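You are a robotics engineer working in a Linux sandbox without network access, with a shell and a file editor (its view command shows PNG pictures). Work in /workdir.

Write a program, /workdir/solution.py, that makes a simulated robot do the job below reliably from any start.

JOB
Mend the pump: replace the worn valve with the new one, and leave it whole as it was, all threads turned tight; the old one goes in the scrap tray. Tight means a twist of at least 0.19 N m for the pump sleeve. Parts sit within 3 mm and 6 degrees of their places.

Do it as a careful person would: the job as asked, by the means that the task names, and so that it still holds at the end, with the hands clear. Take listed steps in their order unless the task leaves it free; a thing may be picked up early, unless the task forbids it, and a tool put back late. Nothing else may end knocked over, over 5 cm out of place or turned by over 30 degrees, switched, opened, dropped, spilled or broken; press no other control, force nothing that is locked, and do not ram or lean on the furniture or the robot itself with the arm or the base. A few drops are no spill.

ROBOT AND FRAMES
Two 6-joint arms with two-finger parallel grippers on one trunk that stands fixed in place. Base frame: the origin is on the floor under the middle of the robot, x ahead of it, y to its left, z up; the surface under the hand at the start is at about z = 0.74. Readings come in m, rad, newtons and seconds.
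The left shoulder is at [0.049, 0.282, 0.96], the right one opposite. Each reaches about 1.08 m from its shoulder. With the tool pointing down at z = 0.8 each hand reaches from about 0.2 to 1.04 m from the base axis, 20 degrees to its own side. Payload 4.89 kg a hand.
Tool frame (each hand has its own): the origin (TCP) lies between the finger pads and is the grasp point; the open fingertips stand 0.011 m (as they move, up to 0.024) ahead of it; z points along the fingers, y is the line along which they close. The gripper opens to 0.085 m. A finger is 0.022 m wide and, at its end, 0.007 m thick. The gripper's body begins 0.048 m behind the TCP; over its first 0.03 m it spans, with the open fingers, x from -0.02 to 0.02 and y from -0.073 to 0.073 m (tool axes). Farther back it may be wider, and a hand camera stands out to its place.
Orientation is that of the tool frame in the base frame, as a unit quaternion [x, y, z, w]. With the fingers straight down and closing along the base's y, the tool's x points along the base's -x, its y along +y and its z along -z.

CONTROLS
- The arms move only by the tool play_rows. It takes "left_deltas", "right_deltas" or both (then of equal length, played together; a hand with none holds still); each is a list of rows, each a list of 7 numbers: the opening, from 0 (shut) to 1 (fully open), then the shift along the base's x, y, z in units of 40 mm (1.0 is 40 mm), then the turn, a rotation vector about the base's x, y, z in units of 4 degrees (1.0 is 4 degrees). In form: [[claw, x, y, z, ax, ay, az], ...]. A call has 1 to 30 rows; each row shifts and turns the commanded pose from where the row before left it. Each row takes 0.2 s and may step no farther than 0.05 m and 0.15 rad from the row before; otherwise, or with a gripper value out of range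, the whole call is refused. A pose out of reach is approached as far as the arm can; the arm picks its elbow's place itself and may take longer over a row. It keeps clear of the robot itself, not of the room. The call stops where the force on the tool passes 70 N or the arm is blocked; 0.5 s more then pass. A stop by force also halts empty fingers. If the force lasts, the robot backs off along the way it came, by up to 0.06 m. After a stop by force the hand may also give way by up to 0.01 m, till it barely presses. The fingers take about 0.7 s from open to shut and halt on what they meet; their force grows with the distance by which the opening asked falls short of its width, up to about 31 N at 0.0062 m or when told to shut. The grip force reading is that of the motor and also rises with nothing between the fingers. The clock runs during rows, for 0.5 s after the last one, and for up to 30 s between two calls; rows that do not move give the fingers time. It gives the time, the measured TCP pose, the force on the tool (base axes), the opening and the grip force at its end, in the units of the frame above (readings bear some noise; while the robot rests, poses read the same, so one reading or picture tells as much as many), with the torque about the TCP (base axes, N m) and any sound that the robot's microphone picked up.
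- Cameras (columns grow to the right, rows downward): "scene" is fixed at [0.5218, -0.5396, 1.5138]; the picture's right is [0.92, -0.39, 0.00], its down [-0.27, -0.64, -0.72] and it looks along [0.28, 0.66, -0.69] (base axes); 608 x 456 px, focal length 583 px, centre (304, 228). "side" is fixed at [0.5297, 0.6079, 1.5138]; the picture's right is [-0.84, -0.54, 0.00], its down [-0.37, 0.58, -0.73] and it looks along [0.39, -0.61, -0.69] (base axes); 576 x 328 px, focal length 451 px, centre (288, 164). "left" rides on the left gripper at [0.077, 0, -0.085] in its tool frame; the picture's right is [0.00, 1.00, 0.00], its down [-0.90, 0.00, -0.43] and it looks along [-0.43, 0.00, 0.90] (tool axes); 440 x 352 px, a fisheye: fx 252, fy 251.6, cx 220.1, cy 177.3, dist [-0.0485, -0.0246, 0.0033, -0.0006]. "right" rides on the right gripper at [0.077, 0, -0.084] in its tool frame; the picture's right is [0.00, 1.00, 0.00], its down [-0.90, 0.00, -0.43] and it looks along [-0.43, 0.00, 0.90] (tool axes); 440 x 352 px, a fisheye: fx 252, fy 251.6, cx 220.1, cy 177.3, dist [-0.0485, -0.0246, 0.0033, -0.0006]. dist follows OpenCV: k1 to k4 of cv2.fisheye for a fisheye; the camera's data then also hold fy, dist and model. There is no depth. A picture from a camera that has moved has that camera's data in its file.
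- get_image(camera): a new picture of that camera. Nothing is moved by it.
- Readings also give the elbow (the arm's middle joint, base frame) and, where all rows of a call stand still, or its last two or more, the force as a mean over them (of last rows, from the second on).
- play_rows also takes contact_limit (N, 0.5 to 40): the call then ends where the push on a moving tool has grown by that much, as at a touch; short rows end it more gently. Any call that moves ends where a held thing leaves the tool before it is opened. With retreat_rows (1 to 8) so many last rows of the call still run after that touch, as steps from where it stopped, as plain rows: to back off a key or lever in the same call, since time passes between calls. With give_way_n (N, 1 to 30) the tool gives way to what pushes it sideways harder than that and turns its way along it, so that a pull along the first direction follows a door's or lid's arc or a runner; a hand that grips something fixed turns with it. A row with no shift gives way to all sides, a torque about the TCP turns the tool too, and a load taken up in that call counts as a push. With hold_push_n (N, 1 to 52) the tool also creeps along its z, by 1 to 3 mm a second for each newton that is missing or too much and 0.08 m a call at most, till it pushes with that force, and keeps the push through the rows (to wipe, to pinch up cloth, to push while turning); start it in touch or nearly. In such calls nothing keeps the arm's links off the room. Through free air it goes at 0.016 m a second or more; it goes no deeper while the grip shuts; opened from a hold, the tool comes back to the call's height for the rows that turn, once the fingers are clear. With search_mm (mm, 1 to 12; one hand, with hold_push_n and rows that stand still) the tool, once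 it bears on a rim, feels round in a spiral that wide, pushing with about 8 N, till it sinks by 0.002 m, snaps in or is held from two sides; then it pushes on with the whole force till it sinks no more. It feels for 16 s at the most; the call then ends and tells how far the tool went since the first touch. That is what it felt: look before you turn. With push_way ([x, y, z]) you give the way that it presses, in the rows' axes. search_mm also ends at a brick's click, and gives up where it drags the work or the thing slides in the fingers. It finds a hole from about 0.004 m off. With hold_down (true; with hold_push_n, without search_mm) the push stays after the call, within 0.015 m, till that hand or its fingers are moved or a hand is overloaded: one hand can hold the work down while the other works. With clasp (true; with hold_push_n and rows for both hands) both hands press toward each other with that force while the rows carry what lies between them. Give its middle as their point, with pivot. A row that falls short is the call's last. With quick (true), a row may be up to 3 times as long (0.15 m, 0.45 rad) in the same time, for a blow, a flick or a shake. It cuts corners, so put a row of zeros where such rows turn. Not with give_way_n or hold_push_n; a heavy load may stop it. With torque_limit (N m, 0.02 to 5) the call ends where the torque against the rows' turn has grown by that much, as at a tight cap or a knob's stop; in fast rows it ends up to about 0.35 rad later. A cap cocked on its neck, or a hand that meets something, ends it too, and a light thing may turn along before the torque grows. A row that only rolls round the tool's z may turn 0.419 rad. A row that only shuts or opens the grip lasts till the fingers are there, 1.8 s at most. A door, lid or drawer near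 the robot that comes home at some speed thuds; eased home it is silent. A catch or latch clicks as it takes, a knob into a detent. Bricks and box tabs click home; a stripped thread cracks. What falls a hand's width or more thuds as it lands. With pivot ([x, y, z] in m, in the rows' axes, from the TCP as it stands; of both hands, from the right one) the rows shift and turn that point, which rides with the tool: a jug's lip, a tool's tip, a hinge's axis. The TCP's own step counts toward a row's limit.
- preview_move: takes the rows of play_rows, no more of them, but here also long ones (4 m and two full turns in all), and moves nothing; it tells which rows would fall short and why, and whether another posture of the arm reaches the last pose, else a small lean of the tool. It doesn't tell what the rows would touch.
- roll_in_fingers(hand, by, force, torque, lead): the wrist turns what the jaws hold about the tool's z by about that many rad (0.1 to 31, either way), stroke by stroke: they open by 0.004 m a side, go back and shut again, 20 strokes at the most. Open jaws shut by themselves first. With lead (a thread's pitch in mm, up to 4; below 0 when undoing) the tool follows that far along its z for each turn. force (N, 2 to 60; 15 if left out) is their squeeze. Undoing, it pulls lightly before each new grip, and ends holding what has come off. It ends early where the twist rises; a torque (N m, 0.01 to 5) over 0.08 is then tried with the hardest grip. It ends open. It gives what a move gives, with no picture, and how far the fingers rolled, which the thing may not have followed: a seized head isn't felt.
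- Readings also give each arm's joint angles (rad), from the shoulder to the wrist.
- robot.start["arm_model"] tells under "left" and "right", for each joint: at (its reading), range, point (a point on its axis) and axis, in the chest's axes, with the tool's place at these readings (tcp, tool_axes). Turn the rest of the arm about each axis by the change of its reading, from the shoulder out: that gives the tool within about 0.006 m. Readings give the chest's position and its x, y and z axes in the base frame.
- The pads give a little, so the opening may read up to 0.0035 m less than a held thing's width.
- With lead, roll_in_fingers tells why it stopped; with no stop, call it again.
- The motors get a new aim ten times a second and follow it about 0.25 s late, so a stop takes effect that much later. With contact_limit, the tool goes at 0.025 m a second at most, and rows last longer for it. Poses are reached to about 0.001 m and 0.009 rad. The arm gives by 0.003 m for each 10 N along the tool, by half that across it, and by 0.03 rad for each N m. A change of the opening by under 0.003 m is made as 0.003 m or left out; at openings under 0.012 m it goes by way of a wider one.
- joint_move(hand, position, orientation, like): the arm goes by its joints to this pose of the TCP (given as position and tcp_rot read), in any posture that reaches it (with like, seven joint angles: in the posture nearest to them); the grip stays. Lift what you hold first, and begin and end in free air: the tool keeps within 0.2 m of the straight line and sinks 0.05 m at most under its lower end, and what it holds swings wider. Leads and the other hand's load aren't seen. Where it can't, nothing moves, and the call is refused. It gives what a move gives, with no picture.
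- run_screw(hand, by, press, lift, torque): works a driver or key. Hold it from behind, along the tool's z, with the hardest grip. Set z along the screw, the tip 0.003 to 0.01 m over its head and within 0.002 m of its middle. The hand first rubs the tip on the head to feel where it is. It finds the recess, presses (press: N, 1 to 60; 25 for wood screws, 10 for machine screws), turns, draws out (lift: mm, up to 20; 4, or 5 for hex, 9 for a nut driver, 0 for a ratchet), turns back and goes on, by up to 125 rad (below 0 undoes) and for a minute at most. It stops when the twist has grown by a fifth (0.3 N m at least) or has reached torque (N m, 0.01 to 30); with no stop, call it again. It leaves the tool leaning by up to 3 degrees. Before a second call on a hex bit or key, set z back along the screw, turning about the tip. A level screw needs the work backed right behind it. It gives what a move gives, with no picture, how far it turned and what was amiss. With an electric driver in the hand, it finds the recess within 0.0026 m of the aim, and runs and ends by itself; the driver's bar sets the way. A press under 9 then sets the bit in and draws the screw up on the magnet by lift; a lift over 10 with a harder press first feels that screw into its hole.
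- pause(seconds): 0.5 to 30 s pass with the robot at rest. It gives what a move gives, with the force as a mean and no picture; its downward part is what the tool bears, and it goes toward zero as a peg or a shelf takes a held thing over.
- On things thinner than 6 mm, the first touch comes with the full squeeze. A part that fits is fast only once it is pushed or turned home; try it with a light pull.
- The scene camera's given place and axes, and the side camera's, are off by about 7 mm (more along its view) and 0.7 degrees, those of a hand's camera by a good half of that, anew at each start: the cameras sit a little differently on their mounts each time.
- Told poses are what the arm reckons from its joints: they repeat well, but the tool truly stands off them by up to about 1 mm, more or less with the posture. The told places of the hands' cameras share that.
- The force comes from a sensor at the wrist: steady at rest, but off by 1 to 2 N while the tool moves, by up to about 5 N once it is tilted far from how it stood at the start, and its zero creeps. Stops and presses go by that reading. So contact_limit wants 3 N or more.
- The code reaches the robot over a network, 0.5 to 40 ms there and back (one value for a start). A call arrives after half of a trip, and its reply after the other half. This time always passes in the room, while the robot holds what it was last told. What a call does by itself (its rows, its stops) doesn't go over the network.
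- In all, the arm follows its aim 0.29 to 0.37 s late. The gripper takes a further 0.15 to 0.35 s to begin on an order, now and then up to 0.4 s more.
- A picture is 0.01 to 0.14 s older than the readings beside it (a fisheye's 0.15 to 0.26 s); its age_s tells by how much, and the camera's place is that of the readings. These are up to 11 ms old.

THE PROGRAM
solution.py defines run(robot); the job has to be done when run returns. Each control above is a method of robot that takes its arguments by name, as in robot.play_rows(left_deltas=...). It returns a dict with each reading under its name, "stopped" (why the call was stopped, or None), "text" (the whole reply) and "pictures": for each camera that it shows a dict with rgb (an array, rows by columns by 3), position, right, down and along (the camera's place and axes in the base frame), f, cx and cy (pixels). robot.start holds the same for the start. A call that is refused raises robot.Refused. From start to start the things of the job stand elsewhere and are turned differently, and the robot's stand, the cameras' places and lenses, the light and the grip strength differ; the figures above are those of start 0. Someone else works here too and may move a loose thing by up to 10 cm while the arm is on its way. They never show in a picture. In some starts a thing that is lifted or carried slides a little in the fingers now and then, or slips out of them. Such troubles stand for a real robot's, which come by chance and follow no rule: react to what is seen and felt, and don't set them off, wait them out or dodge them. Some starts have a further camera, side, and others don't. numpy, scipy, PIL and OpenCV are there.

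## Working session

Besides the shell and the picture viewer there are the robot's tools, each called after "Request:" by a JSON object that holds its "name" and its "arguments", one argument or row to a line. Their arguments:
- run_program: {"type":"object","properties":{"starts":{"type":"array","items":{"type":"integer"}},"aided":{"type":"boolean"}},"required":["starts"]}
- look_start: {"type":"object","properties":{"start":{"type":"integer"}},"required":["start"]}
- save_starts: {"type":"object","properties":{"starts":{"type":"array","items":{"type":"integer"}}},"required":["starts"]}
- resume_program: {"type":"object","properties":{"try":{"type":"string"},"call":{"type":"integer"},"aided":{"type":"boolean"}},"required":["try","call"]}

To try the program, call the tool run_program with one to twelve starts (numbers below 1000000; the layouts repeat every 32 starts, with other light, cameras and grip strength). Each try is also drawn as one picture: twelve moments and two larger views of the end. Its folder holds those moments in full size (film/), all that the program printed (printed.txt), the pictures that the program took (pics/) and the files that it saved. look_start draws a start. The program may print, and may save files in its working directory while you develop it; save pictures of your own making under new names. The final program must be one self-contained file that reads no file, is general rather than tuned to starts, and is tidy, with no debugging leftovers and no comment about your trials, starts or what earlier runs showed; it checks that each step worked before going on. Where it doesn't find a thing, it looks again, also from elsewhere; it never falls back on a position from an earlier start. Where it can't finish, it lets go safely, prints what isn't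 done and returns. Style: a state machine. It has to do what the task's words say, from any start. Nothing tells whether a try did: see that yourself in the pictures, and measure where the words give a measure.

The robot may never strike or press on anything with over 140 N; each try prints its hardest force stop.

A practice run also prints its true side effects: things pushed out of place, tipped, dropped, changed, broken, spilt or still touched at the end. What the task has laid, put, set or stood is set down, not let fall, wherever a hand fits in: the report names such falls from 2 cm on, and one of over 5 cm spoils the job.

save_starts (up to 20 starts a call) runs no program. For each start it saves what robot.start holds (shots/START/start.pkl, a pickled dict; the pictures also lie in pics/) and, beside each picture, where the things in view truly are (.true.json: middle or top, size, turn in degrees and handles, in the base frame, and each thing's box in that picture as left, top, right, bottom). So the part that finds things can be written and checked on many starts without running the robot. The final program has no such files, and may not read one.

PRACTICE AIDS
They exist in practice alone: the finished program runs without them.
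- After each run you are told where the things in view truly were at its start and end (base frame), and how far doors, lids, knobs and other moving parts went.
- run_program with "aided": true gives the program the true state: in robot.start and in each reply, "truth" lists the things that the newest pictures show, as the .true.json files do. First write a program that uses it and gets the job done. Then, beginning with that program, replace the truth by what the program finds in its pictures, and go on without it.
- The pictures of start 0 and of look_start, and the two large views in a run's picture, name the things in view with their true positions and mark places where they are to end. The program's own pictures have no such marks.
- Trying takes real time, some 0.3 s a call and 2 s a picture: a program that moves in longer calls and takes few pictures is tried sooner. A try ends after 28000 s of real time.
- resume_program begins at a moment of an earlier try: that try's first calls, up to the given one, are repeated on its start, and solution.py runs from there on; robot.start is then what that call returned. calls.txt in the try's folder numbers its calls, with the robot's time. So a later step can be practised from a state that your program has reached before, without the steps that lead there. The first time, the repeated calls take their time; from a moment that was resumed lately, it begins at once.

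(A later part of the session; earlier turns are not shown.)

```bash
cd /workdir && cat src/job.py
```

```text
# ------------------------------------------------------------------ the job

ASSEMBLY = [NEW, GUIDE, BELLOWS, PLUNGER, SLEEVE]
THREAD_LENGTH = 0.006
TIGHTENING_TWIST, PROOF_TWIST = 0.5, 0.3
MOST_TRIES = 8


class Job:
    """The state machine. Each state is a method that returns the next one."""

    def __init__(self, robot):
        self.robot, self.bench = robot, Bench()
        self.arms = [Arm(robot, side) for side in ("left", "right")]
        self.arm = self.main_arm = None
        self.part = self.goal = self.next_stop = None
        self.views, self.last_seen, self.parked_yaw = [], {}, {}
        self.tries, self.attempt = Counter(), 0
        self.sound = 0          # how many of the parts in the pump, from the lowest up, are right and felt to be seated
        self.proud = 0.0        # how far the topmost one stands over its seat
        self.misfits, self.tight = Counter(), False
        self.trouble = None

    def run(self):
        state = self.survey
        while state:
            key = state.__name__, self.part, self.goal
            self.tries[key] += 1
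            self.attempt = self.tries[key] - 1
            if self.attempt >= MOST_TRIES and state != self.choose:
                self.trouble = self.trouble or f"the step '{state.__name__}' kept failing"
                state = self.give_up
            try:
                state = state()
            except (Setback, self.robot.Refused) as trouble:
                self.trouble, state = str(trouble), self.recover

    @property
    def variation(self):
        """A turn of the hand that is new at each try of a step, to either side in turn."""
        return 0.6 * ((self.attempt + 1) // 2) * (-1) ** self.attempt

    # ---- looking

    def survey(self):
        """Find the pump, the tray and the leaflet, from new places at each try."""
        lookouts = [(0, 0, 0), (0.2, -0.12, 0), (0.15, 0, 0.7), (0.2, -0.1, -0.7)]
        ahead, aside, yaw = lookouts[self.attempt % len(lookouts)]
        for arm in self.arms:
            lookout = Pose(arm.rest.place + [ahead, aside * arm.sign, 0], yaw * arm.sign, arm.rest.lean)
            if self.bench.pump is None:
                arm.go(arm.pose.raised(lookout.place[2] - arm.place[2]))
                arm.go(lookout)
            else:
                arm.travel(lookout, self.bench)
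        views = [arm.look() for arm in self.arms] + [View(self.robot.get_image(camera="scene")["pictures"]["scene"])]
        for view in views:
            self.bench.note_bare(view)
        self.views += views
        self.bench.find_furniture(self.views)
        if self.bench.pump is None or not self.bench.tray or (not self.bench.leaflet and self.attempt < 2):
            return self.survey
        self.main_arm = min(self.arms, key=lambda arm: apart(arm.base, self.bench.pump))
        return self.measure

    def measure(self):
        """Look at the pump from several sides, for its axis and for the camera's own error."""
        bench = self.bench
        self.use(self.main_arm)
        knob = UP * (KNOB_FOOT + KNOB.height)
        views = [self.look_at(bench.pump + knob, 0.25, self.variation)]
        poses = bench.pump * [1, 1, 0] + grid(*[np.arange(-0.06, 0.061, 0.006)] * 2, [0])
        body = best_pose(views, BODY, PUMP_LOOKS, poses, 0.006, 0, 2.8)
        if not body:
            return self.survey
        bench.pump = body.place
        views += [self.look_at(bench.pump + knob, 0.15, yaw + self.variation, lean)
                  for yaw, lean in ((1.6, 0), (0, -0.3), (-1.6, 0), (0, 0))]
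        if not bench.measure_pump(views, self.arm):
            return self.measure
        bench.find_furniture(self.views + views, keep_pump=True)
        self.last_seen[NEW] = bench.pump
        return self.choose

    def use(self, arm):
        """Work with this arm, the other one out of the way."""
        for other in self.arms:
            if other is not arm and apart(other.place, other.rest.place) > 0.03:
                other.travel(other.rest, self.bench)
        self.arm = arm

    def viewpoint(self, arm, point, distance, yaw, lean):
        """The clear pose, nearest to this yaw and lean, that has a point in the middle of the hand's picture."""
        choices = sorted(((y, l) for y in YAWS for l in LEANS), key=lambda c: abs(c[0] - yaw) + 2 * abs(c[1] - lean))
        solids = self.bench.obstacles()
        for choice in choices:
            pose = Pose(point, *choice)
            pose = pose.shifted(-pose.axes @ (CAMERA_PLACE + distance * CAMERA_WAY))
            if pose.place[2] > TABLE_Z + 0.1 and arm.room(pose, FULL_OPENING, solids) > 0.02:
                return pose
        return None

    def look_at(self, point, distance, yaw=0.0, lean=0.0):
        for arm in [self.arm] if self.arm.held else sorted(self.arms, key=lambda arm: arm is not self.main_arm):
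            for farther in (0, 0.06, 0.15):
                pose = self.viewpoint(arm, point, distance + farther, yaw, lean)
                if pose:
                    self.use(arm)
                    arm.travel(pose, self.bench, None if arm.held else FULL_OPENING)
                    return self.look()
        raise Setback("no hand can look at that place")

    def look(self):
        """A picture from the working hand; other parts that it shows to have gone are forgotten."""
        view = self.arm.look()
        self.bench.note_bare(view)
        for part in self.bench.gone(view):
            if part is not self.part:
                self.forget(part)
        return view

    def forget(self, part):
        self.last_seen[part] = self.bench.loose.pop(part).middle

    def search(self):
        """Find a part that isn't where it should be, in widening rounds."""
        part, bench = self.part, self.bench
        centre = np.array([*self.last_seen[part][:2], TABLE_Z])
        places = [(centre, 0.0), (centre, 1.6), (centre, -1.6)]
        places += [(point, 0.0) for radius in (0.25, 0.5) for point in centre + ring(radius, 0, 6) if bench.on_table(point)]
        for point, yaw in places:
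            if not any(self.viewpoint(arm, point, 0.34, yaw, 0.0) for arm in self.arms):
                continue
            for middle in bench.strays(self.look_at(point, 0.34, yaw + self.variation), part)[:2]:
                views = [self.look_at(middle, 0.19, side) for side in (1.3 * (-1) ** self.attempt, 0.0)]
                if bench.identify(views, part, middle):
                    return self.choose
        self.trouble = f"the {part.name} wasn't found"
        return self.search if self.attempt < 1 else self.give_up

    # ---- deciding

    def choose(self):
        """Work out from the bench's model what comes next."""
        bench = self.bench
        self.trouble = None
        for part in [WORN] + ASSEMBLY:
            if part not in bench.stack and part not in bench.loose:
                self.part, self.goal = part, None
                return self.search
        for part, solid in bench.loose.items():
            if not (bench.scrapped() if part is WORN else solid.standing):
                self.part, self.goal = part, "tray" if part is WORN else "aside"
                return self.pick_up
        if len(bench.stack) > self.sound:
            self.part = bench.stack[-1]
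            self.goal = "tray" if self.part is WORN else "aside"
            return self.take_off
        if len(bench.stack) < len(ASSEMBLY):
            self.part, self.goal = ASSEMBLY[len(bench.stack)], "pump"
            return self.pick_up
        self.part, self.goal = SLEEVE, None
        return self.inspect if self.tight else self.tighten

    def destination(self, arm, in_hand, width, goal):
        """The hand's pose for leaving the part at a goal, or None if this hold doesn't allow it.

        Once the part is in the hand, less room will do than was asked for in planning.
        """
        bench, part = self.bench, self.part
        release = partial(release_pose, arm, bench, part, in_hand, width, MARGINS + (0.0,) * bool(arm.held))
        if goal == "pump":
            return release([bench.seated(part).place]) if arm is self.main_arm else None
        if goal == "tray":
            inward = unit((arm.base - bench.tray.place) * [1, 1, 0])
            spots = [bench.tray.place + UP * TRAY_FLOOR + near * inward for near in ((0, 0.01, 0.02) if arm.held else (0,))]
        else:
            spots = bench.free_spots(self.main_arm, part)
        return release(spots, part.lying_tilt, (0.0, 0.25)) if goal == "on its side" else release(spots, 0.0, (0.0, 0.17, 0.33))

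    def plan(self, solid, leans=LEANS, yaw=0.0):
        """An arm and a grip that bring the part to its goal or, failing that, nearer to it."""
        part = self.part
        goals = [self.goal] + ["aside"] * (self.goal != "aside") + ["on its side"] * (not solid.standing)
        arms = sorted(self.arms, key=lambda arm: arm is not self.main_arm)
        for arm, goal in product(arms, goals):
            tried = set()
            for grip in grips(arm, self.bench, part, solid, leans, yaw):
                in_hand = solid.at((solid.place - grip.place) @ grip.axes, grip.axes.T @ solid.axes)
                pitch = round(np.arctan2(in_hand.axis[0], in_hand.axis[2]), 2)
                if pitch not in tried and self.destination(arm, in_hand, part.hold(solid)[1], goal):
                    self.use(arm)
                    self.next_stop = goal
                    return grip
                tried.add(pitch)
        raise Setback(f"no grip on the {part.name} is in reach")

    # ---- taking

    def take_off(self):
        """Lift the topmost part out of the pump, unscrewing it first if it is the sleeve."""
        bench, part = self.bench, self.part
        solid = part.solid.at(bench.seated(part).place + UP * self.proud)
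        grip = self.plan(solid, [0.0] if part is SLEEVE else LEANS)
        arm = self.arm
        arm.travel(grip.raised(HOVER), bench, part.width + 0.025)
        self.look()
        if not arm.move(grip, 0.025, contact_limit=2 * TOUCH) or not arm.take(part, solid):
            arm.withdraw()
            return self.check_seat
        if part is SLEEVE:
            self.unscrew(grip, solid)
        self.proud = 0.0
        bench.stack.pop()
        self.last_seen[part] = bench.pump
        foot = (arm.place + arm.axes @ arm.in_hand.place)[2]
        lifted = Pose(np.array([*grip.place[:2], arm.place[2] + bench.stack_top() + 0.018 - foot]), arm.pose.yaw, grip.lean)
        arm.go(lifted, 0.05)
        return self.set_down

    def unscrew(self, grip, solid):
        arm = self.arm
        self.tight = False
        if not any("come off" in arm.roll(-20, 1.0) for _ in range(2)) or abs(arm.width - SLEEVE.width) > 0.003:
            raise Setback("the sleeve didn't come off its thread")
        arm.opening = 0.0
        arm.note_hold(SLEEVE, solid.at(arm.place + UP * (solid.place - grip.place)))

    def pick_up(self):
        """Take a loose part, looking on the way down and before the grip, since it may get moved.

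        Where a search has just found it unmoved, a poor view from the grip doesn't stop the hand again.
        """
        bench, part = self.bench, self.part
        planned = bench.loose[part]
        unmoved = apart(planned.middle, self.last_seen[part]) < 0.003
        grip = self.plan(planned, LEANS, self.parked_yaw.get(part, 0.0) + self.variation)
        arm = self.arm
        arm.travel(grip.raised(HOVER), bench, part.hold(planned)[1] + 0.025)
        for height, slack in ((HOVER, 0.006), (0, 0.003)):
            if not height and not arm.move(grip, 0.025, contact_limit=2 * TOUCH):
                self.forget(part)
                raise Setback(f"the hand met something on its way to the {part.name}")
            view = self.look()
            if not bench.track(view, part) and (not unmoved or part in bench.gone(view)):
                self.forget(part)
                return self.recover
            found = bench.loose[part]
            if apart(found.middle, planned.middle) > slack:
                return self.recover
            grip, planned = grip.shifted((found.middle - planned.middle) * [1, 1, 0]), found
        self.forget(part)
        if not arm.take(part, found):
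            raise Setback(f"the fingers missed the {part.name}")
        arm.go(arm.pose.raised(0.03), 0.05)
        return self.put_in if self.next_stop == "pump" else self.set_down

    # ---- leaving

    def set_down(self):
        """Set the held part on the table or in the tray, by feel, and see that it stays there."""
        bench, part, arm = self.bench, self.part, self.arm
        pose = self.destination(arm, arm.in_hand, arm.held_width, self.next_stop)
        if not pose:
            raise Setback(f"there is no place for the {part.name}")
        spot = pose.place + pose.axes @ arm.in_hand.middle
        bench.avoid.append(spot)        # unless the part does come to rest there
        arm.travel(pose.raised(HOVER), bench)
        if self.next_stop == "tray" and not self.tray_waits(pose):
            return self.set_down
        arm.go(pose.raised(0.025))
        touch = arm.feel_down(pose, 0.01)
        if touch is None or touch > 0.015:
            raise Setback(f"the {part.name} didn't meet the ground where it should")
        bench.avoid.pop()
        bench.loose[part] = part.resting(np.array([*spot[:2], bench.ground_height(spot)]))
        self.parked_yaw[part] = pose.yaw
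        arm.withdraw()
        if self.next_stop == "on its side" or not bench.track(self.look(), part):
            self.forget(part)
        return self.choose

    def tray_waits(self, pose):
        """Look for the tray from over it; tell whether the held part would still land well inside."""
        bench, arm = self.bench, self.arm
        if not bench.find_tray(self.look()) and not bench.find_tray(self.look_at(bench.tray.place, 0.3)):
            raise Setback("the tray isn't to be seen")
        return bench.in_tray(pose.place + pose.axes @ arm.in_hand.middle, 0.02) and apart(arm.place, pose.place) < 0.005

    def put_in(self):
        """Lower the held part into the pump until it bears on its seat."""
        bench, part, arm = self.bench, self.part, self.arm
        pose = self.destination(arm, arm.in_hand, arm.held_width, "pump")
        if not pose:
            raise Setback(f"the {part.name} can't be brought into the pump as it is held")
        entry = bench.stack_top() - bench.seated(part).place[2]
        if part is SLEEVE:
            pose, entry = pose.raised(THREAD_LENGTH), entry - THREAD_LENGTH
        arm.travel(pose.raised(entry + 0.02), bench)
        arm.go(pose.raised(entry + 0.006), 0.03)
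        touch = arm.feel_down(pose)
        for _ in range(3):
            if touch is None or touch < 0.0015 or not arm.feel_round():
                break
            pose = pose.shifted((arm.place - pose.place) * [1, 1, 0])
            touch = arm.feel_down(pose)
        if touch is None or touch > 0.005:
            self.note_misfit()
            arm.go(pose.raised(entry + 0.02), 0.03)
            raise Setback(f"the {part.name} doesn't go into the pump")
        bench.stack.append(part)
        if part is SLEEVE:
            return self.screw_on
        arm.withdraw()
        return self.check_seat

    def screw_on(self):
        """Turn the sleeve down its thread, then prove with the wrist's sensor that it is tight."""
        arm = self.arm
        if any("twist" in arm.roll(20, TIGHTENING_TWIST) for _ in range(2)):
            self.tight = arm.wring(TIGHTENING_TWIST) > PROOF_TWIST
        arm.withdraw()
        return self.check_seat

    # ---- checking

    def check_seat(self):
        """Feel for the top of the part that should be topmost in the pump."""
        bench, part = self.bench, self.part
        self.use(self.main_arm)
        arm, top = self.arm, bench.seated(part).place + UP * (part.height + fingertip(part.rim))
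        yaw = next((yaw for yaw in YAWS if arm.room(Pose(top + UP * 0.03, yaw), part.rim, bench.obstacles()) > 0.005), 0.0)
        pose = Pose(top, yaw)
        arm.travel(pose.raised(np.clip(arm.place[2] - top[2], 0.035, 0.09)), bench, part.rim)
        arm.set_opening(part.rim)
        touch = arm.feel_down(pose, 0.004)
        arm.go(pose.raised(HOVER + (touch or 0)))
        self.proud = touch if touch and touch > 0.002 else 0.0
        if touch is None:
            self.last_seen[bench.stack.pop()] = bench.pump
            self.sound = min(self.sound, len(bench.stack))
        elif self.proud:
            self.note_misfit()
        elif bench.stack == ASSEMBLY[:self.sound + 1]:
            self.sound += 1
        return self.choose

    def note_misfit(self):
        """The part doesn't seat. Every second time, the one below it is doubted too."""
        self.misfits[self.part] += 1
        below = ASSEMBLY.index(self.part) if self.part is not WORN else 0
        self.sound = np.clip(below - (self.misfits[self.part] % 2 == 0), 0, self.sound)

    def tighten(self):
        """Bring the hand round the sleeve again, which sits in its place but isn't proven tight."""
        bench = self.bench
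        self.use(self.main_arm)
        grip = next(grips(self.arm, bench, SLEEVE, bench.seated(SLEEVE), [0.0]), None)
        if not grip:
            raise Setback("the sleeve is out of reach")
        self.arm.travel(grip.raised(HOVER), bench, FULL_OPENING)
        if not self.arm.move(grip, 0.025, contact_limit=2 * TOUCH):
            raise Setback("the hand met something on its way to the sleeve")
        return self.screw_on

    def inspect(self):
        """See that the worn valve still lies in the tray, then take the hands away."""
        bench = self.bench
        self.part = WORN
        view = self.look_at(bench.tray.place, 0.22)
        bench.find_tray(view)
        if not bench.track(view, WORN) or not bench.scrapped():
            self.forget(WORN)
            return self.choose
        self.use(None)
        print("The pump is mended: the new valve is in, the sleeve is tight and the worn valve lies in the tray.")
        return None

    # ---- setbacks

    def recover(self):
        """Get the hand clear, with what it may still hold set aside, and think again."""
        bench, part, arm = self.bench, self.part, self.arm
        if bench.spout is None:
            return self.survey
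        arm.wait()
        if arm.held:
            arm.go(arm.pose.raised(0.03), 0.05)
            self.next_stop = "aside"
            return self.set_down
        dropped = arm.opening == 0 and part not in bench.stack and part not in bench.loose
        arm.withdraw()
        if dropped:
            self.last_seen[part] = arm.place
            if apart(arm.place, bench.pump) < 0.04 and ASSEMBLY[len(bench.stack)].seat == part.seat:
                bench.stack.append(part)
                return self.check_seat
        return self.choose

    def give_up(self):
        """Let go safely, take the hands away and tell what is left undone."""
        try:
            if self.arm and self.arm.held:
                self.arm.move(self.arm.pose.raised(TABLE_Z - self.arm.place[2]), 0.02, contact_limit=TOUCH)
                self.arm.withdraw()
            self.use(None)
        except (Setback, self.robot.Refused):
            pass
        missing = [part.name for part in ASSEMBLY if part not in self.bench.stack]
        undone = ["the worn valve isn't in the tray"] * (not self.bench.scrapped()) + [f"the {name} isn't in the pump" for name in missing]
        undone += ["the sleeve isn't proven tight"] * (not self.tight)
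        print(f"Stopped, because {self.trouble}. Not done: {'; '.join(undone) or 'the last look'}.")
        return None


def run(robot):
    Job(robot).run()
```

```bash
cd /workdir && for f in build.py trace.py drop.py u.py ed.py sum.sh mock.py t_ident.py; do echo "=== $f"; cat dev/$f; done; ls runs | tr '\n' ' ' | cut -c1-3000; nproc; free -g | head -2
```

```text
=== build.py
import sys
files=['src/core.py','src/bench.py','src/arm.py','src/job.py']
import os
s=''.join(open(f).read() for f in files if os.path.exists(f))
open('dev/sol.py','w').write(s)
for extra in sys.argv[1:]: s+='\n\n'+open(extra).read()
if os.path.exists('src/job.py'): open('solution.py','w').write(s)
=== trace.py
# ---- development tracing (not part of the final program)
import pickle, time, traceback
_log = open('log.txt', 'w'); _LOG = []; _T = {}
def L(*a): _log.write(' '.join(str(x) for x in a) + '\n'); _log.flush()
def mm(v): return np.round(np.asarray(v, float) * 1000, 1).tolist()
def _wrap(cls, name, after):
    f = getattr(cls, name)
    def g(self, *a, **k):
        try: r = f(self, *a, **k)
        except Exception as e:
            L('  !!', name, repr(e)); raise
        after(self, r, *a, **k); return r
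    g.__name__ = name; setattr(cls, name, g)
def _state(name):
    f = getattr(Job, name)
    def g(self):
        _T['job'] = self; _T['state'] = name
        if name != 'choose': L('== %s %s %s t=%.0f call %d' % (name, self.part and self.part.name, self.goal, _T.get('t', 0), _T.get('n', 0)))
        try: return f(self)
        except Exception as e:
            L('  !!', repr(e))
            if not isinstance(e, Setback): L(traceback.format_exc())
            raise
    g.__name__ = name; setattr(Job, name, g)
for _n in 'survey measure search choose take_off pick_up set_down put_in screw_on check_seat tighten inspect recover give_up probe_pump reseat'.split():
    if hasattr(Job, _n): _state(_n)
def _truth(name):
    t = _T.get(name); return t and t['centre']
class _Robot:
    def __init__(s, r): s._r = r; s.start = r.start; s.Refused = r.Refused
    def __getattr__(s, n):
        def call(**k):
            _T['n'] = _T.get('n', 0) + 1
            r = getattr(s._r, n)(**k)
            _T['t'] = r.get('time_s', _T.get('t', 0)); _T['reply'] = r
            for t in r.get('truth', []):
                if 'centre' in t: _T[t['name']] = t
            if r.get('stopped') and 'as much as was asked' not in r['stopped']: L('   stop:', n, r['stopped'][:150])
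            snd = [x for x in ('thud', 'click', 'crack') if x in r.get('text', '')]
            if snd: L('   sound', snd)
            if n == 'get_image':
                j = _T.get('job'); a = j and next((a for a in j.arms if a.side == k['camera']), None)
                _LOG.append(dict(state=_T.get('state'), part=j and j.part and j.part.name, cam=r['pictures'][k['camera']], truth=r.get('truth'), n=_T['n'],
                                 arm=a and dict(place=a.place, axes=a.axes, width=a.width, mount=a.mount)))
            return r
        return call
def _cmp(s, name):
    t = _truth(name)
    return 'at %s tilt %.0f az %.0f' % (np.round(s.middle, 4).tolist(), np.degrees(s.tilt), np.degrees(s.azimuth)) + (' err %s truetilt %s' % (mm(s.middle - t), _T[name]['tilt']) if t else '')
_wrap(Bench, 'measure_pump', lambda b, r, v, a: L('   pump', r, np.round(b.pump, 4), 'mount', mm(a.mount), 'err', _truth('pump sleeve') and mm(b.pump - _truth('pump sleeve'))[:2]))
_wrap(Bench, 'track', lambda b, r, v, p: L('   track', r, _cmp(b.loose[p], p.name)))
_wrap(Bench, 'identify', lambda b, r, v, p, m: L('   identify', r, np.round(m, 3), r and _cmp(b.loose[p], p.name)))
_wrap(Bench, 'find_tray', lambda b, r, v: L('   tray', r, np.round(b.tray.place, 3), _truth('scrap tray')))
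_wrap(Bench, 'find_furniture', lambda b, r, *a, **k: L('   furniture', b.pump, b.tray and np.round(b.tray.place, 3), b.leaflet and (np.round(b.leaflet.place, 3), round(np.degrees(np.arctan2(b.leaflet.axes[1, 0], b.leaflet.axes[0, 0])))), _truth('pump leaflet')))
_wrap(Job, 'plan', lambda j, r, *a: L('   plan', j.arm.side, j.next_stop, np.round(r.place, 3), 'yaw %.0f lean %.0f' % (np.degrees(r.yaw), np.degrees(r.lean))))
_wrap(Arm, 'take', lambda a, r, p, s: L('   take', r, a.width, r and mm(a.in_hand.place), 'y', mm((s.place - a.place) @ a.axes)[1]))
_wrap(Arm, 'feel_down', lambda a, r, p, *x: L('   feel', r if r is None else mm(r), 'off', mm(a.place - p.place)[:2], 'F', _T['reply'][a.side + '_wrist_force'], 'w', a.width, 'yaw %.0f lean %.0f' % (np.degrees(p.yaw), np.degrees(p.lean)), _truth(_T['job'].part.name)))
_wrap(Arm, 'roll', lambda a, r, *x: L('   roll', np.round(a.place, 4), 'yaw %.0f' % np.degrees(a.pose.yaw), a.width))
_run = run
def run(robot):
    t = time.time()
    try: _run(_Robot(robot))
    finally:
        L('END t=%.0f calls %d real %.0f' % (_T.get('t', 0), _T.get('n', 0), time.time() - t)); pickle.dump(_LOG, open('log.pkl', 'wb'))
_wrap(Arm, 'wring', lambda a, r, *x: L('   wring', round(r, 2), _T.get('pump sleeve', {}).get('yaw')))
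_wrap(Arm, 'feel_round', lambda a, r: L('   round', r, np.round(a.place, 4)))
def _dump(j, **k):
    b = j.bench; S = lambda s: s and (s.place, s.axes)
    d = dict(pump=b.pump, furn={n: S(getattr(b, n)) for n in ('plate', 'spout', 'tray', 'leaflet')}, stack=[p.name for p in b.stack],
             loose={p.name: S(s) for p, s in b.loose.items()}, bare=b.seen_bare, part=j.part and j.part.name, goal=j.goal,
             arms=[dict(side=a.side, base=a.base, pose=(a.pose.place, a.pose.yaw, a.pose.lean), held=a.held and a.held.name, in_hand=S(a.in_hand), width=a.width, opening=a.opening, held_width=a.held_width) for a in j.arms], **k)
    pickle.dump(d, open('fail_%d.pkl' % _T['n'], 'wb'))
_travel = Arm.travel
def _travel2(a, goal, bench, opening=None):
    try: return _travel(a, goal, bench, opening)
    except Setback as e:
        if 'no clear' in str(e): _dump(_T['job'], side=a.side, to=(goal.place, goal.yaw, goal.lean), opening=opening)
        raise
Arm.travel = _travel2
_plan = Job.plan
def _plan2(j, *a):
    try: return _plan(j, *a)
    except Setback as e: _dump(j); raise
Job.plan = _plan2
_take_off = Job.take_off
def take_off(j):
    if not _T.get('dumped'):
        _T['dumped'] = True; _dump(j); import os; os.rename('fail_%d.pkl' % _T['n'], 'bench.pkl')
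    return _take_off(j)
Job.take_off = take_off
=== drop.py
# dev only: lets a part fall on purpose, to practise the recovery
import random, os
_play = Arm.play
_D = {}
def _scenario(robot):
    seed = int(robot.start['pictures']['scene']['rgb'].astype(int).sum())
    r = random.Random(seed + SALT)
    _D.update(part=r.choice(DROP_PARTS), mode=r.choice(DROP_MODES), r=r, left=DROP_TIMES)
    L('SCENARIO', _D['part'].name, _D['mode'])
def _let_go(a):
    _D['left'] -= 1
    L('   DROP at', np.round(a.place, 3), 'call', _T['n'])
    k = a.side + '_deltas'
    a.robot.play_rows(**{k: [[min(1, a.width / .085 + .3), 0, 0, 0, 0, 0, 0]] * 2})
    a.robot.pause(seconds=1.5)
    a.wait(3)
_go = Arm.go
def go(a, goal, speed=None):
    if not _D: _scenario(a.robot)
    st = _T.get('state'); r = _D['r']; mode = _D['mode']; j = _T['job']
    if _D['left'] and a.held is _D['part'] and not _D.get('busy'):
        far = apart(a.place, goal.place) > 0.05
        frac = lambda k: Pose(a.place + k * (goal.place - a.place), a.pose.yaw + k * (goal.yaw - a.pose.yaw), a.pose.lean + k * (goal.lean - a.pose.lean))
        if mode == 'lift' and st in ('take_off',) or mode == 'lift' and st == 'pick_up' and a.held is NEW:
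            _go(a, frac(r.uniform(.3, 1)), speed); _let_go(a)
        if mode == 'carry' and far and st in ('set_down', 'put_in') and (st == 'put_in' or r.random() < .5):
            _go(a, frac(r.uniform(0.05, .95)), speed); _let_go(a)
        if mode == 'edge' and far and st == 'put_in':
            _go(a, frac(1 - r.uniform(0.002, .03) / apart(a.place, goal.place)), speed); _let_go(a)
        if mode in ('tilt', 'flip') and far and (st == 'set_down' or a.held is NEW):
            _go(a, goal if st == 'set_down' else frac(0.1), speed)
            for yaw in r.sample(list(YAWS), len(YAWS)):
                p = Pose(a.place + UP * r.uniform(0, .04), yaw, -1.15)
                if a.room(p, a.width, j.bench.obstacles()) > 0.02:
                    _D['busy'] = True
                    try: a.travel(p, j.bench)
                    except Setback: continue
                    finally: _D['busy'] = False
                    _let_go(a)
    return _go(a, goal, speed)
Arm.go = go
if EARLY:
    _ch = Job.choose
    def choose(self):
        s = _ch(self); p = _D.get('part')
        if _D and not _D['left'] and (p in self.bench.stack[:self.sound] or p is WORN and self.bench.scrapped() or EARLY > 1 and p in self.bench.loose and self.bench.loose[p].standing):
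            L('RECOVERED', _T.get(p.name)); return None
        return s
    Job.choose = choose
=== u.py
import sys,pickle,time,glob,json; sys.path[:0]=['dev']
from sol import *
from types import SimpleNamespace as NS
np.set_printoptions(linewidth=200,suppress=True,precision=2)
PARTS={p.name:p for p in [WORN]+ASSEMBLY}
def load(run): return pickle.load(open(f'runs/{run}/log.pkl','rb'))
def view(l): return View(l['cam'],l['arm'] and NS(**l['arm']))
def tr(l,name): return next((t for t in l['truth'] or [] if t['name']==name and 'centre' in t),None)
def zoom(v,solid,half=45,sc=4,pts=None,centre=None):
    c=np.rint(v.project(solid.middle if centre is None else centre)).astype(int); x0,y0=c-half
    ys,xs=np.mgrid[0:2*half*sc,0:2*half*sc]; px=np.stack([(xs+.5)/sc-.5+x0,(ys+.5)/sc-.5+y0],-1).astype(np.float32)
    im=cv2.remap(v.rgb,px,None,cv2.INTER_CUBIC); im=(255*(im.clip(0,255)/255)**0.7).astype(np.uint8)
    if solid is not None:
        m=(solid.miss(v.eye,v.rays(px[::2,::2].reshape(-1,2)),5)<0).reshape(half*sc,half*sc).astype(np.uint8); e=np.argwhere(m>cv2.erode(m,np.ones((2,2))))*2
        im[e[::2,0],e[::2,1]]=(255,0,255)
    if pts is not None and len(pts):
        for u in (v.project(v.eye+pts@v.axes)-[x0,y0]+.5)*sc-.5:
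            if 0<=u.min() and u.max()<2*half*sc-1: im[int(round(u[1])),int(round(u[0]))]=(255,255,0)
    return im
def save(ims,n,f='view/m.png'):
    h=max(i.shape[0] for i in ims); w=max(i.shape[1] for i in ims)
    W=np.zeros((h*((len(ims)+n-1)//n),w*n,3),np.uint8)
    for k,i in enumerate(ims): W[k//n*h:k//n*h+i.shape[0],k%n*w:k%n*w+i.shape[1]]=i
    cv2.imwrite(f,W[...,::-1])
def restore(f):
    d=pickle.load(open(f,'rb')); st=pickle.load(open('shots/0/start.pkl','rb')); j=Job(NS(start=st)); b=j.bench
    b.pump=d['pump']; b.seen_bare=d['bare']; b.stack=[PARTS[n] for n in d['stack']]; b.loose={PARTS[n]:PARTS[n].solid.at(*s) for n,s in d['loose'].items()}
    for n,s in d['furn'].items(): setattr(b,n,s and globals()[n.upper()].at(*s))
    for a,e in zip(j.arms,d['arms']):
        a.base=e['base']; a.pose=Pose(*e['pose']); a.place,a.axes=a.pose.place,a.pose.axes; a.held=PARTS.get(e['held']); a.in_hand=a.held and a.held.solid.at(*e['in_hand']); a.width=e['width']; a.opening=e['opening']; a.held_width=e['held_width']
        if a.side==d.get('side'): j.arm=a
    j.main_arm=min(j.arms,key=lambda a:apart(a.base,b.pump)); j.part=PARTS.get(d['part']); j.goal=d['goal']
    return j,d
=== ed.py
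class F:
    def __init__(s,n): s.p=f'/workdir/src/{n}.py'; s.s=open(s.p).read()
    def rep(s,a,b):
        assert s.s.count(a)==1,(s.s.count(a),a); s.s=s.s.replace(a,b); s.save()
    def between(s,a,b,new):
        i=s.s.index(a); j=s.s.index(b,i); s.s=s.s[:i]+new+s.s[j:]; s.save()
    def save(s): open(s.p,'w').write(s.s)
core,bench,arm,job=map(F,('core','bench','arm','job'))
=== sum.sh
#!/bin/bash
# usage: sum.sh NNN [pattern]
for d in /workdir/runs/$1_*; do echo "--- $(basename $d)"; grep -E "${2:-SCENARIO|DROP|!!|False|round|wring|sound|END|identify|RECOVERED|Traceback|give_up}" $d/log.txt | cut -c1-${3:-150} | uniq -c | sed 's/^ *1 //' | head -${4:-30}; done
=== mock.py
# kinematic stand-in for the robot and the vision, to test the planning alone
exec(open('dev/u.py').read())
import sol, random, io, contextlib
M=NS(log=[],true={},hook=None,dist=0,looks=0)
def _move(a,goal,speed=None,**o):
    M.dist+=np.linalg.norm(goal.place-a.place)
    for p in a.pose.line_to(goal,.02,.2):
        if a.links(p,.815) is None: M.log.append('OUT OF REACH %s %s'%(M.state,np.round(p.place,2))); break
    a.pose=goal; a.place,a.axes=goal.place,goal.axes; a.stopped=''
    if not a.held: a.width=a.opening
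    return True
def _wait(a,rows=2):
    if not a.held: a.width=a.opening
def _feel(a,pose,beyond=0): _move(a,pose); return 0.0
def _take(a,part,solid): a.opening=0; a.width=part.hold(solid)[1]; a.note_hold(part,solid); M.true.pop(part,None); return True
def _roll(a,by,t):
    a.held=None; a.width=SLEEVE.width; _move(a,Pose(a.place+UP*(.013 if by<0 else -.006),a.pose.yaw,0)); a.width=SLEEVE.width; return 'come off twist'
_wd=Arm.withdraw
def _withdraw(a):
    if a.held and M.state=='set_down':
        s=a.in_hand; s=s.at(a.place+a.axes@s.place,a.axes@s.axes); b=M.job.bench; spot=s.middle.copy(); spot[2]=b.ground_height(spot)
        M.true[a.held]=a.held.resting(spot,tipped(s.azimuth,a.held.lying_tilt) if s.tilt>.8 else LEVEL)
    _wd(a)
Arm.move,Arm.wait,Arm.feel_down,Arm.take,Arm.roll,Arm.wring,Arm.look,Arm.withdraw=_move,_wait,_feel,_take,_roll,lambda a,t:1,lambda a:None,_withdraw
def _look(j):
    M.looks+=1
    if M.hook: M.hook(j)
    a=j.arm; return NS(eye=a.place+a.axes@CAMERA_PLACE,way=a.axes@CAMERA_WAY)
Job.look=_look
def sees(v,p,c=.8): return unit(p-v.eye)@unit(v.way)>c
def _track(b,v,p):
    if apart(M.true[p].middle,b.loose[p].middle)>.01 or M.true[p].lying!=b.loose[p].lying: return False
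    b.loose[p]=M.true[p]; return True
def _ident(b,vs,p,m): b.loose[p]=M.true[p]; return True
Bench.track,Bench.identify=_track,_ident
Bench.gone=lambda b,v:list(b.loose)
Bench.find_tray=lambda b,v:True
Bench.strays=lambda b,v,p:[M.true[p].middle] if sees(v,M.true[p].middle) else []
def _st(n):
    f=getattr(Job,n)
    def g(j):
        M.state=n
        if n!='choose': M.log.append('%s %s'%(n,j.part and j.part.name))
        try: return f(j)
        except Setback as e: M.log.append('!! %s %s: %s'%(n,j.part and j.part.name,e)); raise
    g.__name__=n; setattr(Job,n,g)
for n in 'search choose take_off pick_up set_down put_in screw_on check_seat tighten inspect recover give_up'.split(): _st(n)
_pl=Job.plan
def _plan(j,*a):
    g=_pl(j,*a); M.log.append('   plan %s %s %s yaw %.0f lean %.0f'%(j.arm.side,j.next_stop,np.round(g.place,2),np.degrees(g.yaw),np.degrees(g.lean))); return g
Job.plan=_plan
def simulate(f,hook=None,fresh=True):
    j,d=restore(f); b=j.bench; j.robot.Refused=KeyboardInterrupt; j.arm=j.main_arm
    if fresh:
        b.stack=[WORN,GUIDE,BELLOWS,PLUNGER,SLEEVE]; b.loose={NEW:b.loose[NEW]}
    M.log,M.true,M.hook,M.job,M.dist,M.looks=[],dict(b.loose),hook,j,0,0
    j.survey=j.choose; j.last_seen[NEW]=b.pump
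    o=io.StringIO()
    with contextlib.redirect_stdout(o): j.run()
    return 'mended' in o.getvalue(),o.getvalue()
=== t_ident.py
exec(open('dev/u.py').read())
from multiprocessing import Pool
def mk(L,i):
    b=Bench(); t=next(tr(l,'pump sleeve') for l in L if tr(l,'pump sleeve')); b.pump=np.array([*t['centre'][:2],TABLE_Z]); b.plate=PLATE.at(b.pump); b.stack=[]
    T={}
    for l in L[:i+1]:
        for t in l['truth'] or []:
            if 'centre' in t: T[t['name']]=t
    t=T.get('scrap tray'); b.tray=TRAY.at([*t['centre'][:2],TABLE_Z],turn(UP*np.radians(t['yaw']))) if t else TRAY.at([5,5,0])
    for n,p in PARTS.items():
        if n in T and n!=L[i]['part']:
            if T[n]['centre'][2]>0.8: b.stack.append(p)
            else: b.loose[p]=p.solid.at(np.array(T[n]['centre'])-UP*p.height/2)
    return b,T
def job(run):
    L=load(run); out=[]
    for i in range(1,len(L)):
        l=L[i]; t=l['part'] and tr(l,l['part'])
        near=lambda l:l['state']=='search' and t and np.linalg.norm(view(l).project(np.array(t['centre']))-[220,177])<45 and np.linalg.norm(l['cam']['position']-np.array(t['centre']))<0.28
        if not(t and near(l) and near(L[i-1])) or (l['part']=='new valve' and not t['tilt']) or (out and out[-1][0]==i-1): continue
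        b,T=mk(L,i); p=PARTS[l['part']]; t0=time.time()
        ok=b.identify([view(L[i-1]),view(l)],p,np.array(t['centre'])+[.006,.008,0]); s=b.loose.get(p)
        out.append((i,f"{run} {i} {p.name} true {t['tilt']} -> "+(f"{np.degrees(s.tilt):.0f} az {np.degrees(s.azimuth):.0f} err {(s.middle-t['centre'])*1000}" if ok else 'NONE')+f' {time.time()-t0:.1f}s'))
    return [o[1] for o in out]
if __name__=='__main__':
    for o in Pool(2).map(job,sorted(r[5:] for a in sys.argv[1:] for r in glob.glob(f'runs/{a}*'))): print(*o,sep='\n') if o else 0
003_start0 004_start0 005_start0 006_start0 007_start1 007_start11 007_start12 007_start16 007_start3 007_start4 007_start6 007_start9 008_start0 008_start13 008_start14 008_start17 008_start2 008_start20 008_start32 008_start5 008_start57 008_start7 008_start8 008_start91 009_start0 010_start0 010_start10 010_start18 011_start0 011_start10 011_start18 012_start0 013_start0 014_start0 015_start0 016_start100 016_start101 016_start102 016_start111 016_start113 016_start114 016_start115 016_start117 016_start120 016_start97 016_start98 016_start99 017_start111 017_start114 017_start117 017_start98 018_start103 018_start104 018_start105 018_start106 018_start107 018_start108 018_start109 018_start110 018_start112 018_start114 018_start116 018_start118 019_start108 020_start108 021_start100 022_start128 022_start129 022_start130 022_start131 022_start133 022_start134 023_start132 023_start135 023_start136 023_start137 023_start138 023_start139 023_start140 023_start141 023_start142 023_start144 023_start146 023_start148 024_start128 024_start129 024_start144 024_start146 024_start150 024_start151 024_start153 024_start154 024_start155 024_start156 024_start178 024_start210 025_start143 025_start145 025_start147 025_start149 025_start152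 025_start157 025_start158 025_start159 025_start160 025_start161 025_start162 025_start163 
2
               total        used        free      shared  buff/cache   available
Mem:               3           0           3           0           0           3
```

```bash
cd /workdir && dev/sum.sh 025 'SCENARIO|DROP|!!|identify|RECOVERED|give_up|END' 140 14; cat runs/025_start143/printed.txt | tail -3
```

```text
--- 025_start143
SCENARIO valve guide edge
   identify True [ 0.949 -0.031  0.751] at [0.9505, -0.0323, 0.757] tilt 0 az -180 err [-1.5, -2.3, 0.0] truetilt 0
  !! Setback('there is no clear way for the arm')
== give_up new valve None t=469 call 281
END t=474 calls 282 real 243
--- 025_start145
SCENARIO valve guide edge
   identify True [0.881 0.113 0.751] at [0.8815, 0.1147, 0.757] tilt 0 az 0 err [-0.5, -0.3, 0.0] truetilt 0
   DROP at [0.772 0.118 0.904] call 195
  !! Setback('a part slipped out of the fingers')
   identify False [ 1.181 -0.177  0.749] False
   identify True [0.621 0.262 0.749] at [0.6204, 0.2636, 0.754] tilt 0 az 180 err [-0.6, -0.4, -0.0] truetilt 0
RECOVERED {'name': 'valve guide', 'centre': [0.79, 0.101, 0.829], 'size': [0.039, 0.039, 0.028], 'yaw': -74.0, 'tilt': 0, 'foot_top_z': [0.8
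END t=420 calls 250 real 211
--- 025_start147
SCENARIO valve guide edge
   identify True [ 0.971 -0.001  0.751] at [0.9732, -0.0021, 0.757] tilt 0 az -0 err [0.2, 0.9, 0.0] truetilt 0
   DROP at [0.783 0.092 0.904] call 194
  !! Setback('a part slipped out of the fingers')
   identify False [1.22  0.366 0.749] False
   identify True [0.712 0.017 0.749] at [0.7104, 0.0163, 0.7538] tilt 94 az -113 err [3.4, 4.3, -0.2] truetilt 111
RECOVERED {'name': 'valve guide', 'centre': [0.79, 0.101, 0.829], 'size': [0.039, 0.039, 0.028], 'yaw': -133.0, 'tilt': 0, 'foot_top_z': [0.
END t=447 calls 273 real 220
--- 025_start149
SCENARIO pump plunger edge
   identify True [ 0.896 -0.184  0.751] at [0.8968, -0.1853, 0.757] tilt 0 az 0 err [0.8, 1.7, 0.0] truetilt 0
   DROP at [0.791 0.078 0.923] call 245
  !! Setback('a part slipped out of the fingers')
   identify True [0.934 0.532 0.751] at [0.9243, 0.5157, 0.7564] tilt 109 az -53 err [7.3, 8.7, -4.6] truetilt 103
  !! Setback('the fingers missed the pump plunger')
   identify True [0.917 0.524 0.751] at [0.9123, 0.5196, 0.7632] tilt 104 az 166 err [1.3, 0.6, 2.2] truetilt 103
  !! plan Setback('no grip on the pump plunger is in reach')
  !! Setback('no grip on the pump plunger is in reach')
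  !! plan Setback('no grip on the pump plunger is in reach')
  !! Setback('no grip on the pump plunger is in reach')
  !! plan Setback('no grip on the pump plunger is in reach')
  !! Setback('no grip on the pump plunger is in reach')
  !! plan Setback('no grip on the pump plunger is in reach')
--- 025_start152
SCENARIO pump sleeve edge
   identify True [0.627 0.107 0.751] at [0.6275, 0.1056, 0.757] tilt 0 az -0 err [-0.5, 0.6, 0.0] truetilt 0
  !! Setback('a part slipped out of the fingers')
   identify True [0.741 0.295 0.751] at [0.7399, 0.295, 0.757] tilt 0 az -0 err [-0.1, 1.0, 0.0] truetilt 0
   DROP at [0.735 0.152 0.961] call 287
  !! Setback('a part slipped out of the fingers')
  !! Setback("the sleeve didn't come off its thread")
RECOVERED {'name': 'pump sleeve', 'centre': [0.74, 0.15, 0.842], 'size': [0.056, 0.056, 0.062], 'yaw': -73.0, 'tilt': 0, 'foot_top_z': [0.81
END t=733 calls 362 real 348
--- 025_start157
SCENARIO pump bellows edge
   identify True [0.805 0.114 0.751] at [0.805, 0.1128, 0.757] tilt 0 az 0 err [-1.0, -0.2, 0.0] truetilt 0
   DROP at [0.882 0.207 0.908] call 194
  !! Setback('a part slipped out of the fingers')
   identify True [0.81  0.164 0.755] at [0.8095, 0.1639, 0.7604] tilt 86 az -169 err [0.5, 0.9, 2.4] truetilt 90
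RECOVERED {'name': 'pump bellows', 'centre': [0.891, 0.199, 0.842], 'size': [0.038, 0.038, 0.046], 'yaw': -15.0, 'tilt': 180, 'foot_top_z': 
END t=470 calls 264 real 240
--- 025_start158
SCENARIO pump plunger edge
   identify True [0.715 0.283 0.751] at [0.716, 0.2839, 0.757] tilt 0 az -0 err [2.0, -0.1, 0.0] truetilt 0
   DROP at [0.792 0.206 0.922] call 241
  !! Setback('a part slipped out of the fingers')
   identify True [0.834 0.454 0.751] at [0.8291, 0.4446, 0.757] tilt 180 az 180 err [4.1, 0.6, 0.0] truetilt 180
   identify True [0.799 0.357 0.751] at [0.7939, 0.3596, 0.7627] tilt 104 az -151 err [2.9, 0.6, 1.7] truetilt 103
RECOVERED {'name': 'pump plunger', 'centre': [0.792, 0.201, 0.875], 'size': [0.046, 0.046, 0.034], 'yaw': 133.0, 'tilt': 0, 'foot_top_z': [0
END t=528 calls 334 real 266
--- 025_start159
SCENARIO valve guide edge
   identify True [ 0.794 -0.185  0.751] at [0.7931, -0.1851, 0.757] tilt 0 az -0 err [-0.9, 0.9, 0.0] truetilt 0
   identify True [0.74  0.029 0.749] at [0.7419, 0.0298, 0.754] tilt 0 az -180 err [-0.1, 0.8, -0.0] truetilt 0
   DROP at [0.823 0.089 0.904] call 213
  !! Setback('a part slipped out of the fingers')
   identify False [0.763 0.117 0.749] False
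  !! Setback('no hand can look at that place')
   identify False [0.763 0.114 0.749] False
   identify False [0.477 0.264 0.749] False
   identify False [0.763 0.114 0.749] False
   identify False [0.763 0.118 0.749] False
  !! Setback('no hand can look at that place')
   identify False [0.763 0.118 0.749] False
   identify False [ 0.425 -0.08   0.749] False
--- 025_start160
SCENARIO pump bellows edge
   identify True [0.964 0.067 0.751] at [0.9536, 0.0727, 0.757] tilt 0 az 0 err [-0.4, 0.7, 0.0] truetilt 0
   DROP at [0.779 0.111 0.908] call 217
  !! Setback('a part slipped out of the fingers')
   identify False [0.777 0.04  0.755] False
   identify False [ 1.255 -0.209  0.755] False
   identify False [0.39  0.105 0.755] False
   identify False [ 0.387 -0.06   0.755] False
  !! Setback('no hand can look at that place')
   identify False [ 0.776 -0.562  0.755] False
  !! Setback('there is no clear way for the arm')
   identify False [ 1.274 -0.231  0.755] False
   identify False [ 0.39  -0.015  0.755] False
   identify False [0.83  0.672 0.755] False
--- 025_start161
SCENARIO new valve edge
   identify True [0.905 0.193 0.751] at [0.9051, 0.1946, 0.757] tilt 0 az 0 err [0.1, 0.6, 0.0] truetilt 0
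   DROP at [0.794 0.2   0.891] call 149
  !! Setback('a part slipped out of the fingers')
      2   !! Setback('there is no clear way for the arm')
   identify False [ 0.382 -0.059  0.751] False
   identify False [ 0.381 -0.211  0.751] False
== give_up new valve None t=457 call 281
END t=462 calls 282 real 219
--- 025_start162
SCENARIO valve guide edge
   identify True [0.901 0.007 0.751] at [0.8948, 0.0069, 0.757] tilt 0 az -180 err [0.8, -1.1, 0.0] truetilt 0
   identify True [ 0.885 -0.042  0.751] at [0.8825, -0.0426, 0.757] tilt 0 az -0 err [0.5, -1.6, 0.0] truetilt 0
   identify True [ 0.882 -0.044  0.751] at [0.8826, -0.0424, 0.757] tilt 0 az -0 err [0.6, -1.4, 0.0] truetilt 0
   DROP at [0.779 0.112 0.904] call 219
  !! Setback('a part slipped out of the fingers')
   identify False [ 1.242 -0.205  0.749] False
   identify True [0.596 0.225 0.749] at [0.5968, 0.2221, 0.754] tilt 100 az -141 err [1.8, 0.1, -0.0] truetilt 111
RECOVERED {'name': 'valve guide', 'centre': [0.79, 0.099, 0.829], 'size': [0.039, 0.039, 0.028], 'yaw': -135.0, 'tilt': 0, 'foot_top_z': [0.
END t=460 calls 293 real 223
--- 025_start163
SCENARIO pump sleeve edge
   identify True [0.868 0.221 0.751] at [0.8686, 0.2224, 0.757] tilt 0 az 0 err [0.6, 0.4, 0.0] truetilt 0
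  !! Setback('a part slipped out of the fingers')
   identify True [0.759 0.053 0.751] at [0.7584, 0.0553, 0.7496] tilt 109 az 109 err [0.4, 0.3, 0.6] truetilt 104
  !! plan Setback('no grip on the worn valve is in reach')
  !! Setback('no grip on the worn valve is in reach')
  !! plan Setback('no grip on the worn valve is in reach')
  !! Setback('no grip on the worn valve is in reach')
  !! plan Setback('no grip on the worn valve is in reach')
  !! Setback('no grip on the worn valve is in reach')
  !! plan Setback('no grip on the worn valve is in reach')
  !! Setback('no grip on the worn valve is in reach')
  !! plan Setback('no grip on the worn valve is in reach')
  !! Setback('no grip on the worn valve is in reach')
Stopped, because the new valve wasn't found. Not done: the new valve isn't in the pump; the valve guide isn't in the pump; the pump bellows isn't in the pump; the pump plunger isn't in the pump; the pump sleeve isn't in the pump; the sleeve isn't proven tight.
```

View /workdir/start0/pics/000_scene.png

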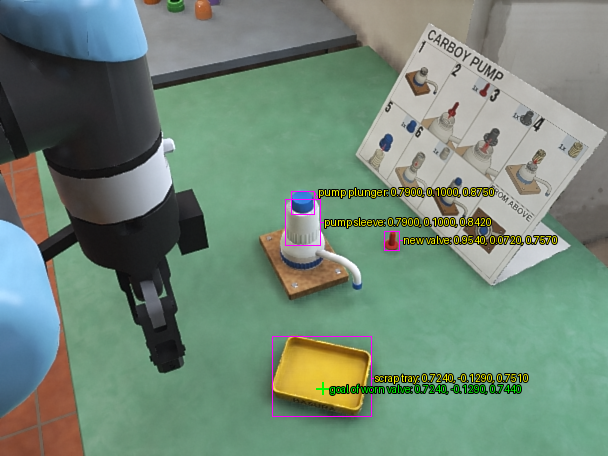

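```bash
cd /workdir && grep -n -A14 "put_in new valve" runs/025_start143/log.txt | cut -c1-190 | head -24; echo; for f in runs/02[2-5]_*/log.txt; do grep -A1 "== check_seat new valve" $f | grep feel | awk '{print $2}'; done | tr '\n' ' '; echo; for p in "valve guide" "pump bellows" "pump plunger" "pump sleeve"; do for f in runs/02[2-5]_*/log.txt; do grep -A2 "== check_seat $p" $f | grep feel | awk '{print $2}'; done | tr '\n' ' '; echo; done; echo put_in; for p in "new valve" "valve guide" "pump bellows" "pump plunger" "pump sleeve"; do for f in runs/02[2-5]_*/log.txt; do grep -A2 "== put_in $p" $f | grep feel | awk '{print $2}'; done | tr '\n' ' '; echo; done
```

```text
63:== put_in new valve pump t=339 call 191
64-   feel -0.2 off [-0.3, 0.0] F [0.3, 0.2, 0.6] w 0.0099 yaw 0 lean 0 [0.839, 0.149, 0.828]
65-== check_seat new valve pump t=354 call 201
66-   feel None off [-0.8, -0.2] F [-0.4, 0.4, 2.3] w 0.0 yaw 0 lean 0 [0.84, 0.149, 0.827]
67-== search new valve None t=364 call 207
68-  !! Setback('there is no clear way for the arm')
69-== recover new valve None t=405 call 237
70-== search new valve None t=410 call 240
71-== give_up new valve None t=469 call 281
72-END t=474 calls 282 real 243

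-1.0 -1.7 -1.7 -1.6 -1.4 -0.7 -0.7 -1.2 -0.9 -1.1 -1.1 -0.2 0.7 -0.9 -1.9 -1.2 -0.7 -1.3 -1.3 -0.5 -0.8 -1.6 None -1.1 -0.7 -1.2 -0.9 -1.0 -0.3 -1.2 -0.5 None -1.2 
0.4 0.1 -0.1 -0.4 0.0 0.2 0.2 0.2 0.4 0.3 0.2 0.4 -0.1 0.0 -0.1 0.1 0.3 0.1 0.0 0.7 0.3 -0.1 None 0.2 None 0.7 0.2 0.0 0.0 0.9 None 0.1 None 0.1 
0.8 0.2 0.0 -0.5 0.0 0.7 0.4 0.0 0.3 0.4 0.2 0.3 -0.1 -0.1 0.0 0.1 0.4 0.3 0.1 0.7 0.4 -0.4 0.1 0.0 None -0.2 1.0 None 
1.1 0.6 0.4 0.1 0.5 0.8 1.2 0.5 1.0 0.7 0.6 1.2 0.6 0.6 0.5 0.6 1.0 0.7 0.7 1.4 0.8 0.3 None 0.9 None 1.5 
1.0 0.4 0.7 0.1 0.4 1.0 1.0 0.6 1.2 0.6 0.7 1.0 0.6 0.4 0.5 0.6 1.0 0.8 0.7 1.1 1.0 0.3 6.9 0.6 
put_in
-0.2 -0.0 -0.1 -0.5 0.0 -0.4 -0.2 -0.1 -0.2 0.0 0.2 -0.4 1.4 0.1 0.2 -0.7 -0.1 -0.0 0.1 0.1 -0.2 0.0 -0.2 0.1 0.2 0.3 -0.3 -0.3 -0.1 -0.1 0.4 0.1 
0.3 -0.1 -0.0 -0.4 -0.1 -0.0 -0.1 -0.1 0.2 0.3 -0.1 -0.0 27.2 0.1 -0.5 0.1 -0.4 0.0 0.4 -0.0 0.1 0.0 -0.4 12.3 11.8 -0.1 0.0 0.3 -0.1 0.0 
0.1 0.0 -0.2 0.1 0.0 0.1 0.3 0.1 0.1 0.1 -0.1 0.3 0.0 0.3 0.1 -0.1 -0.1 0.0 -0.1 0.1 0.0 0.2 -0.0 0.2 7.3 -0.4 
0.4 0.0 0.4 -0.1 -0.1 0.1 -0.0 0.3 0.1 0.1 -0.1 -0.1 0.2 0.1 -0.1 0.2 0.0 0.0 0.1 -0.1 0.3 -0.0 -0.2 -0.0 
0.9 1.0 0.7 0.8 0.6 0.4 0.7 0.8 1.1 1.1 1.0 0.2 0.7 0.6 -0.0 0.8 0.8 0.7 0.5 1.0 0.7 0.6 0.8 
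```

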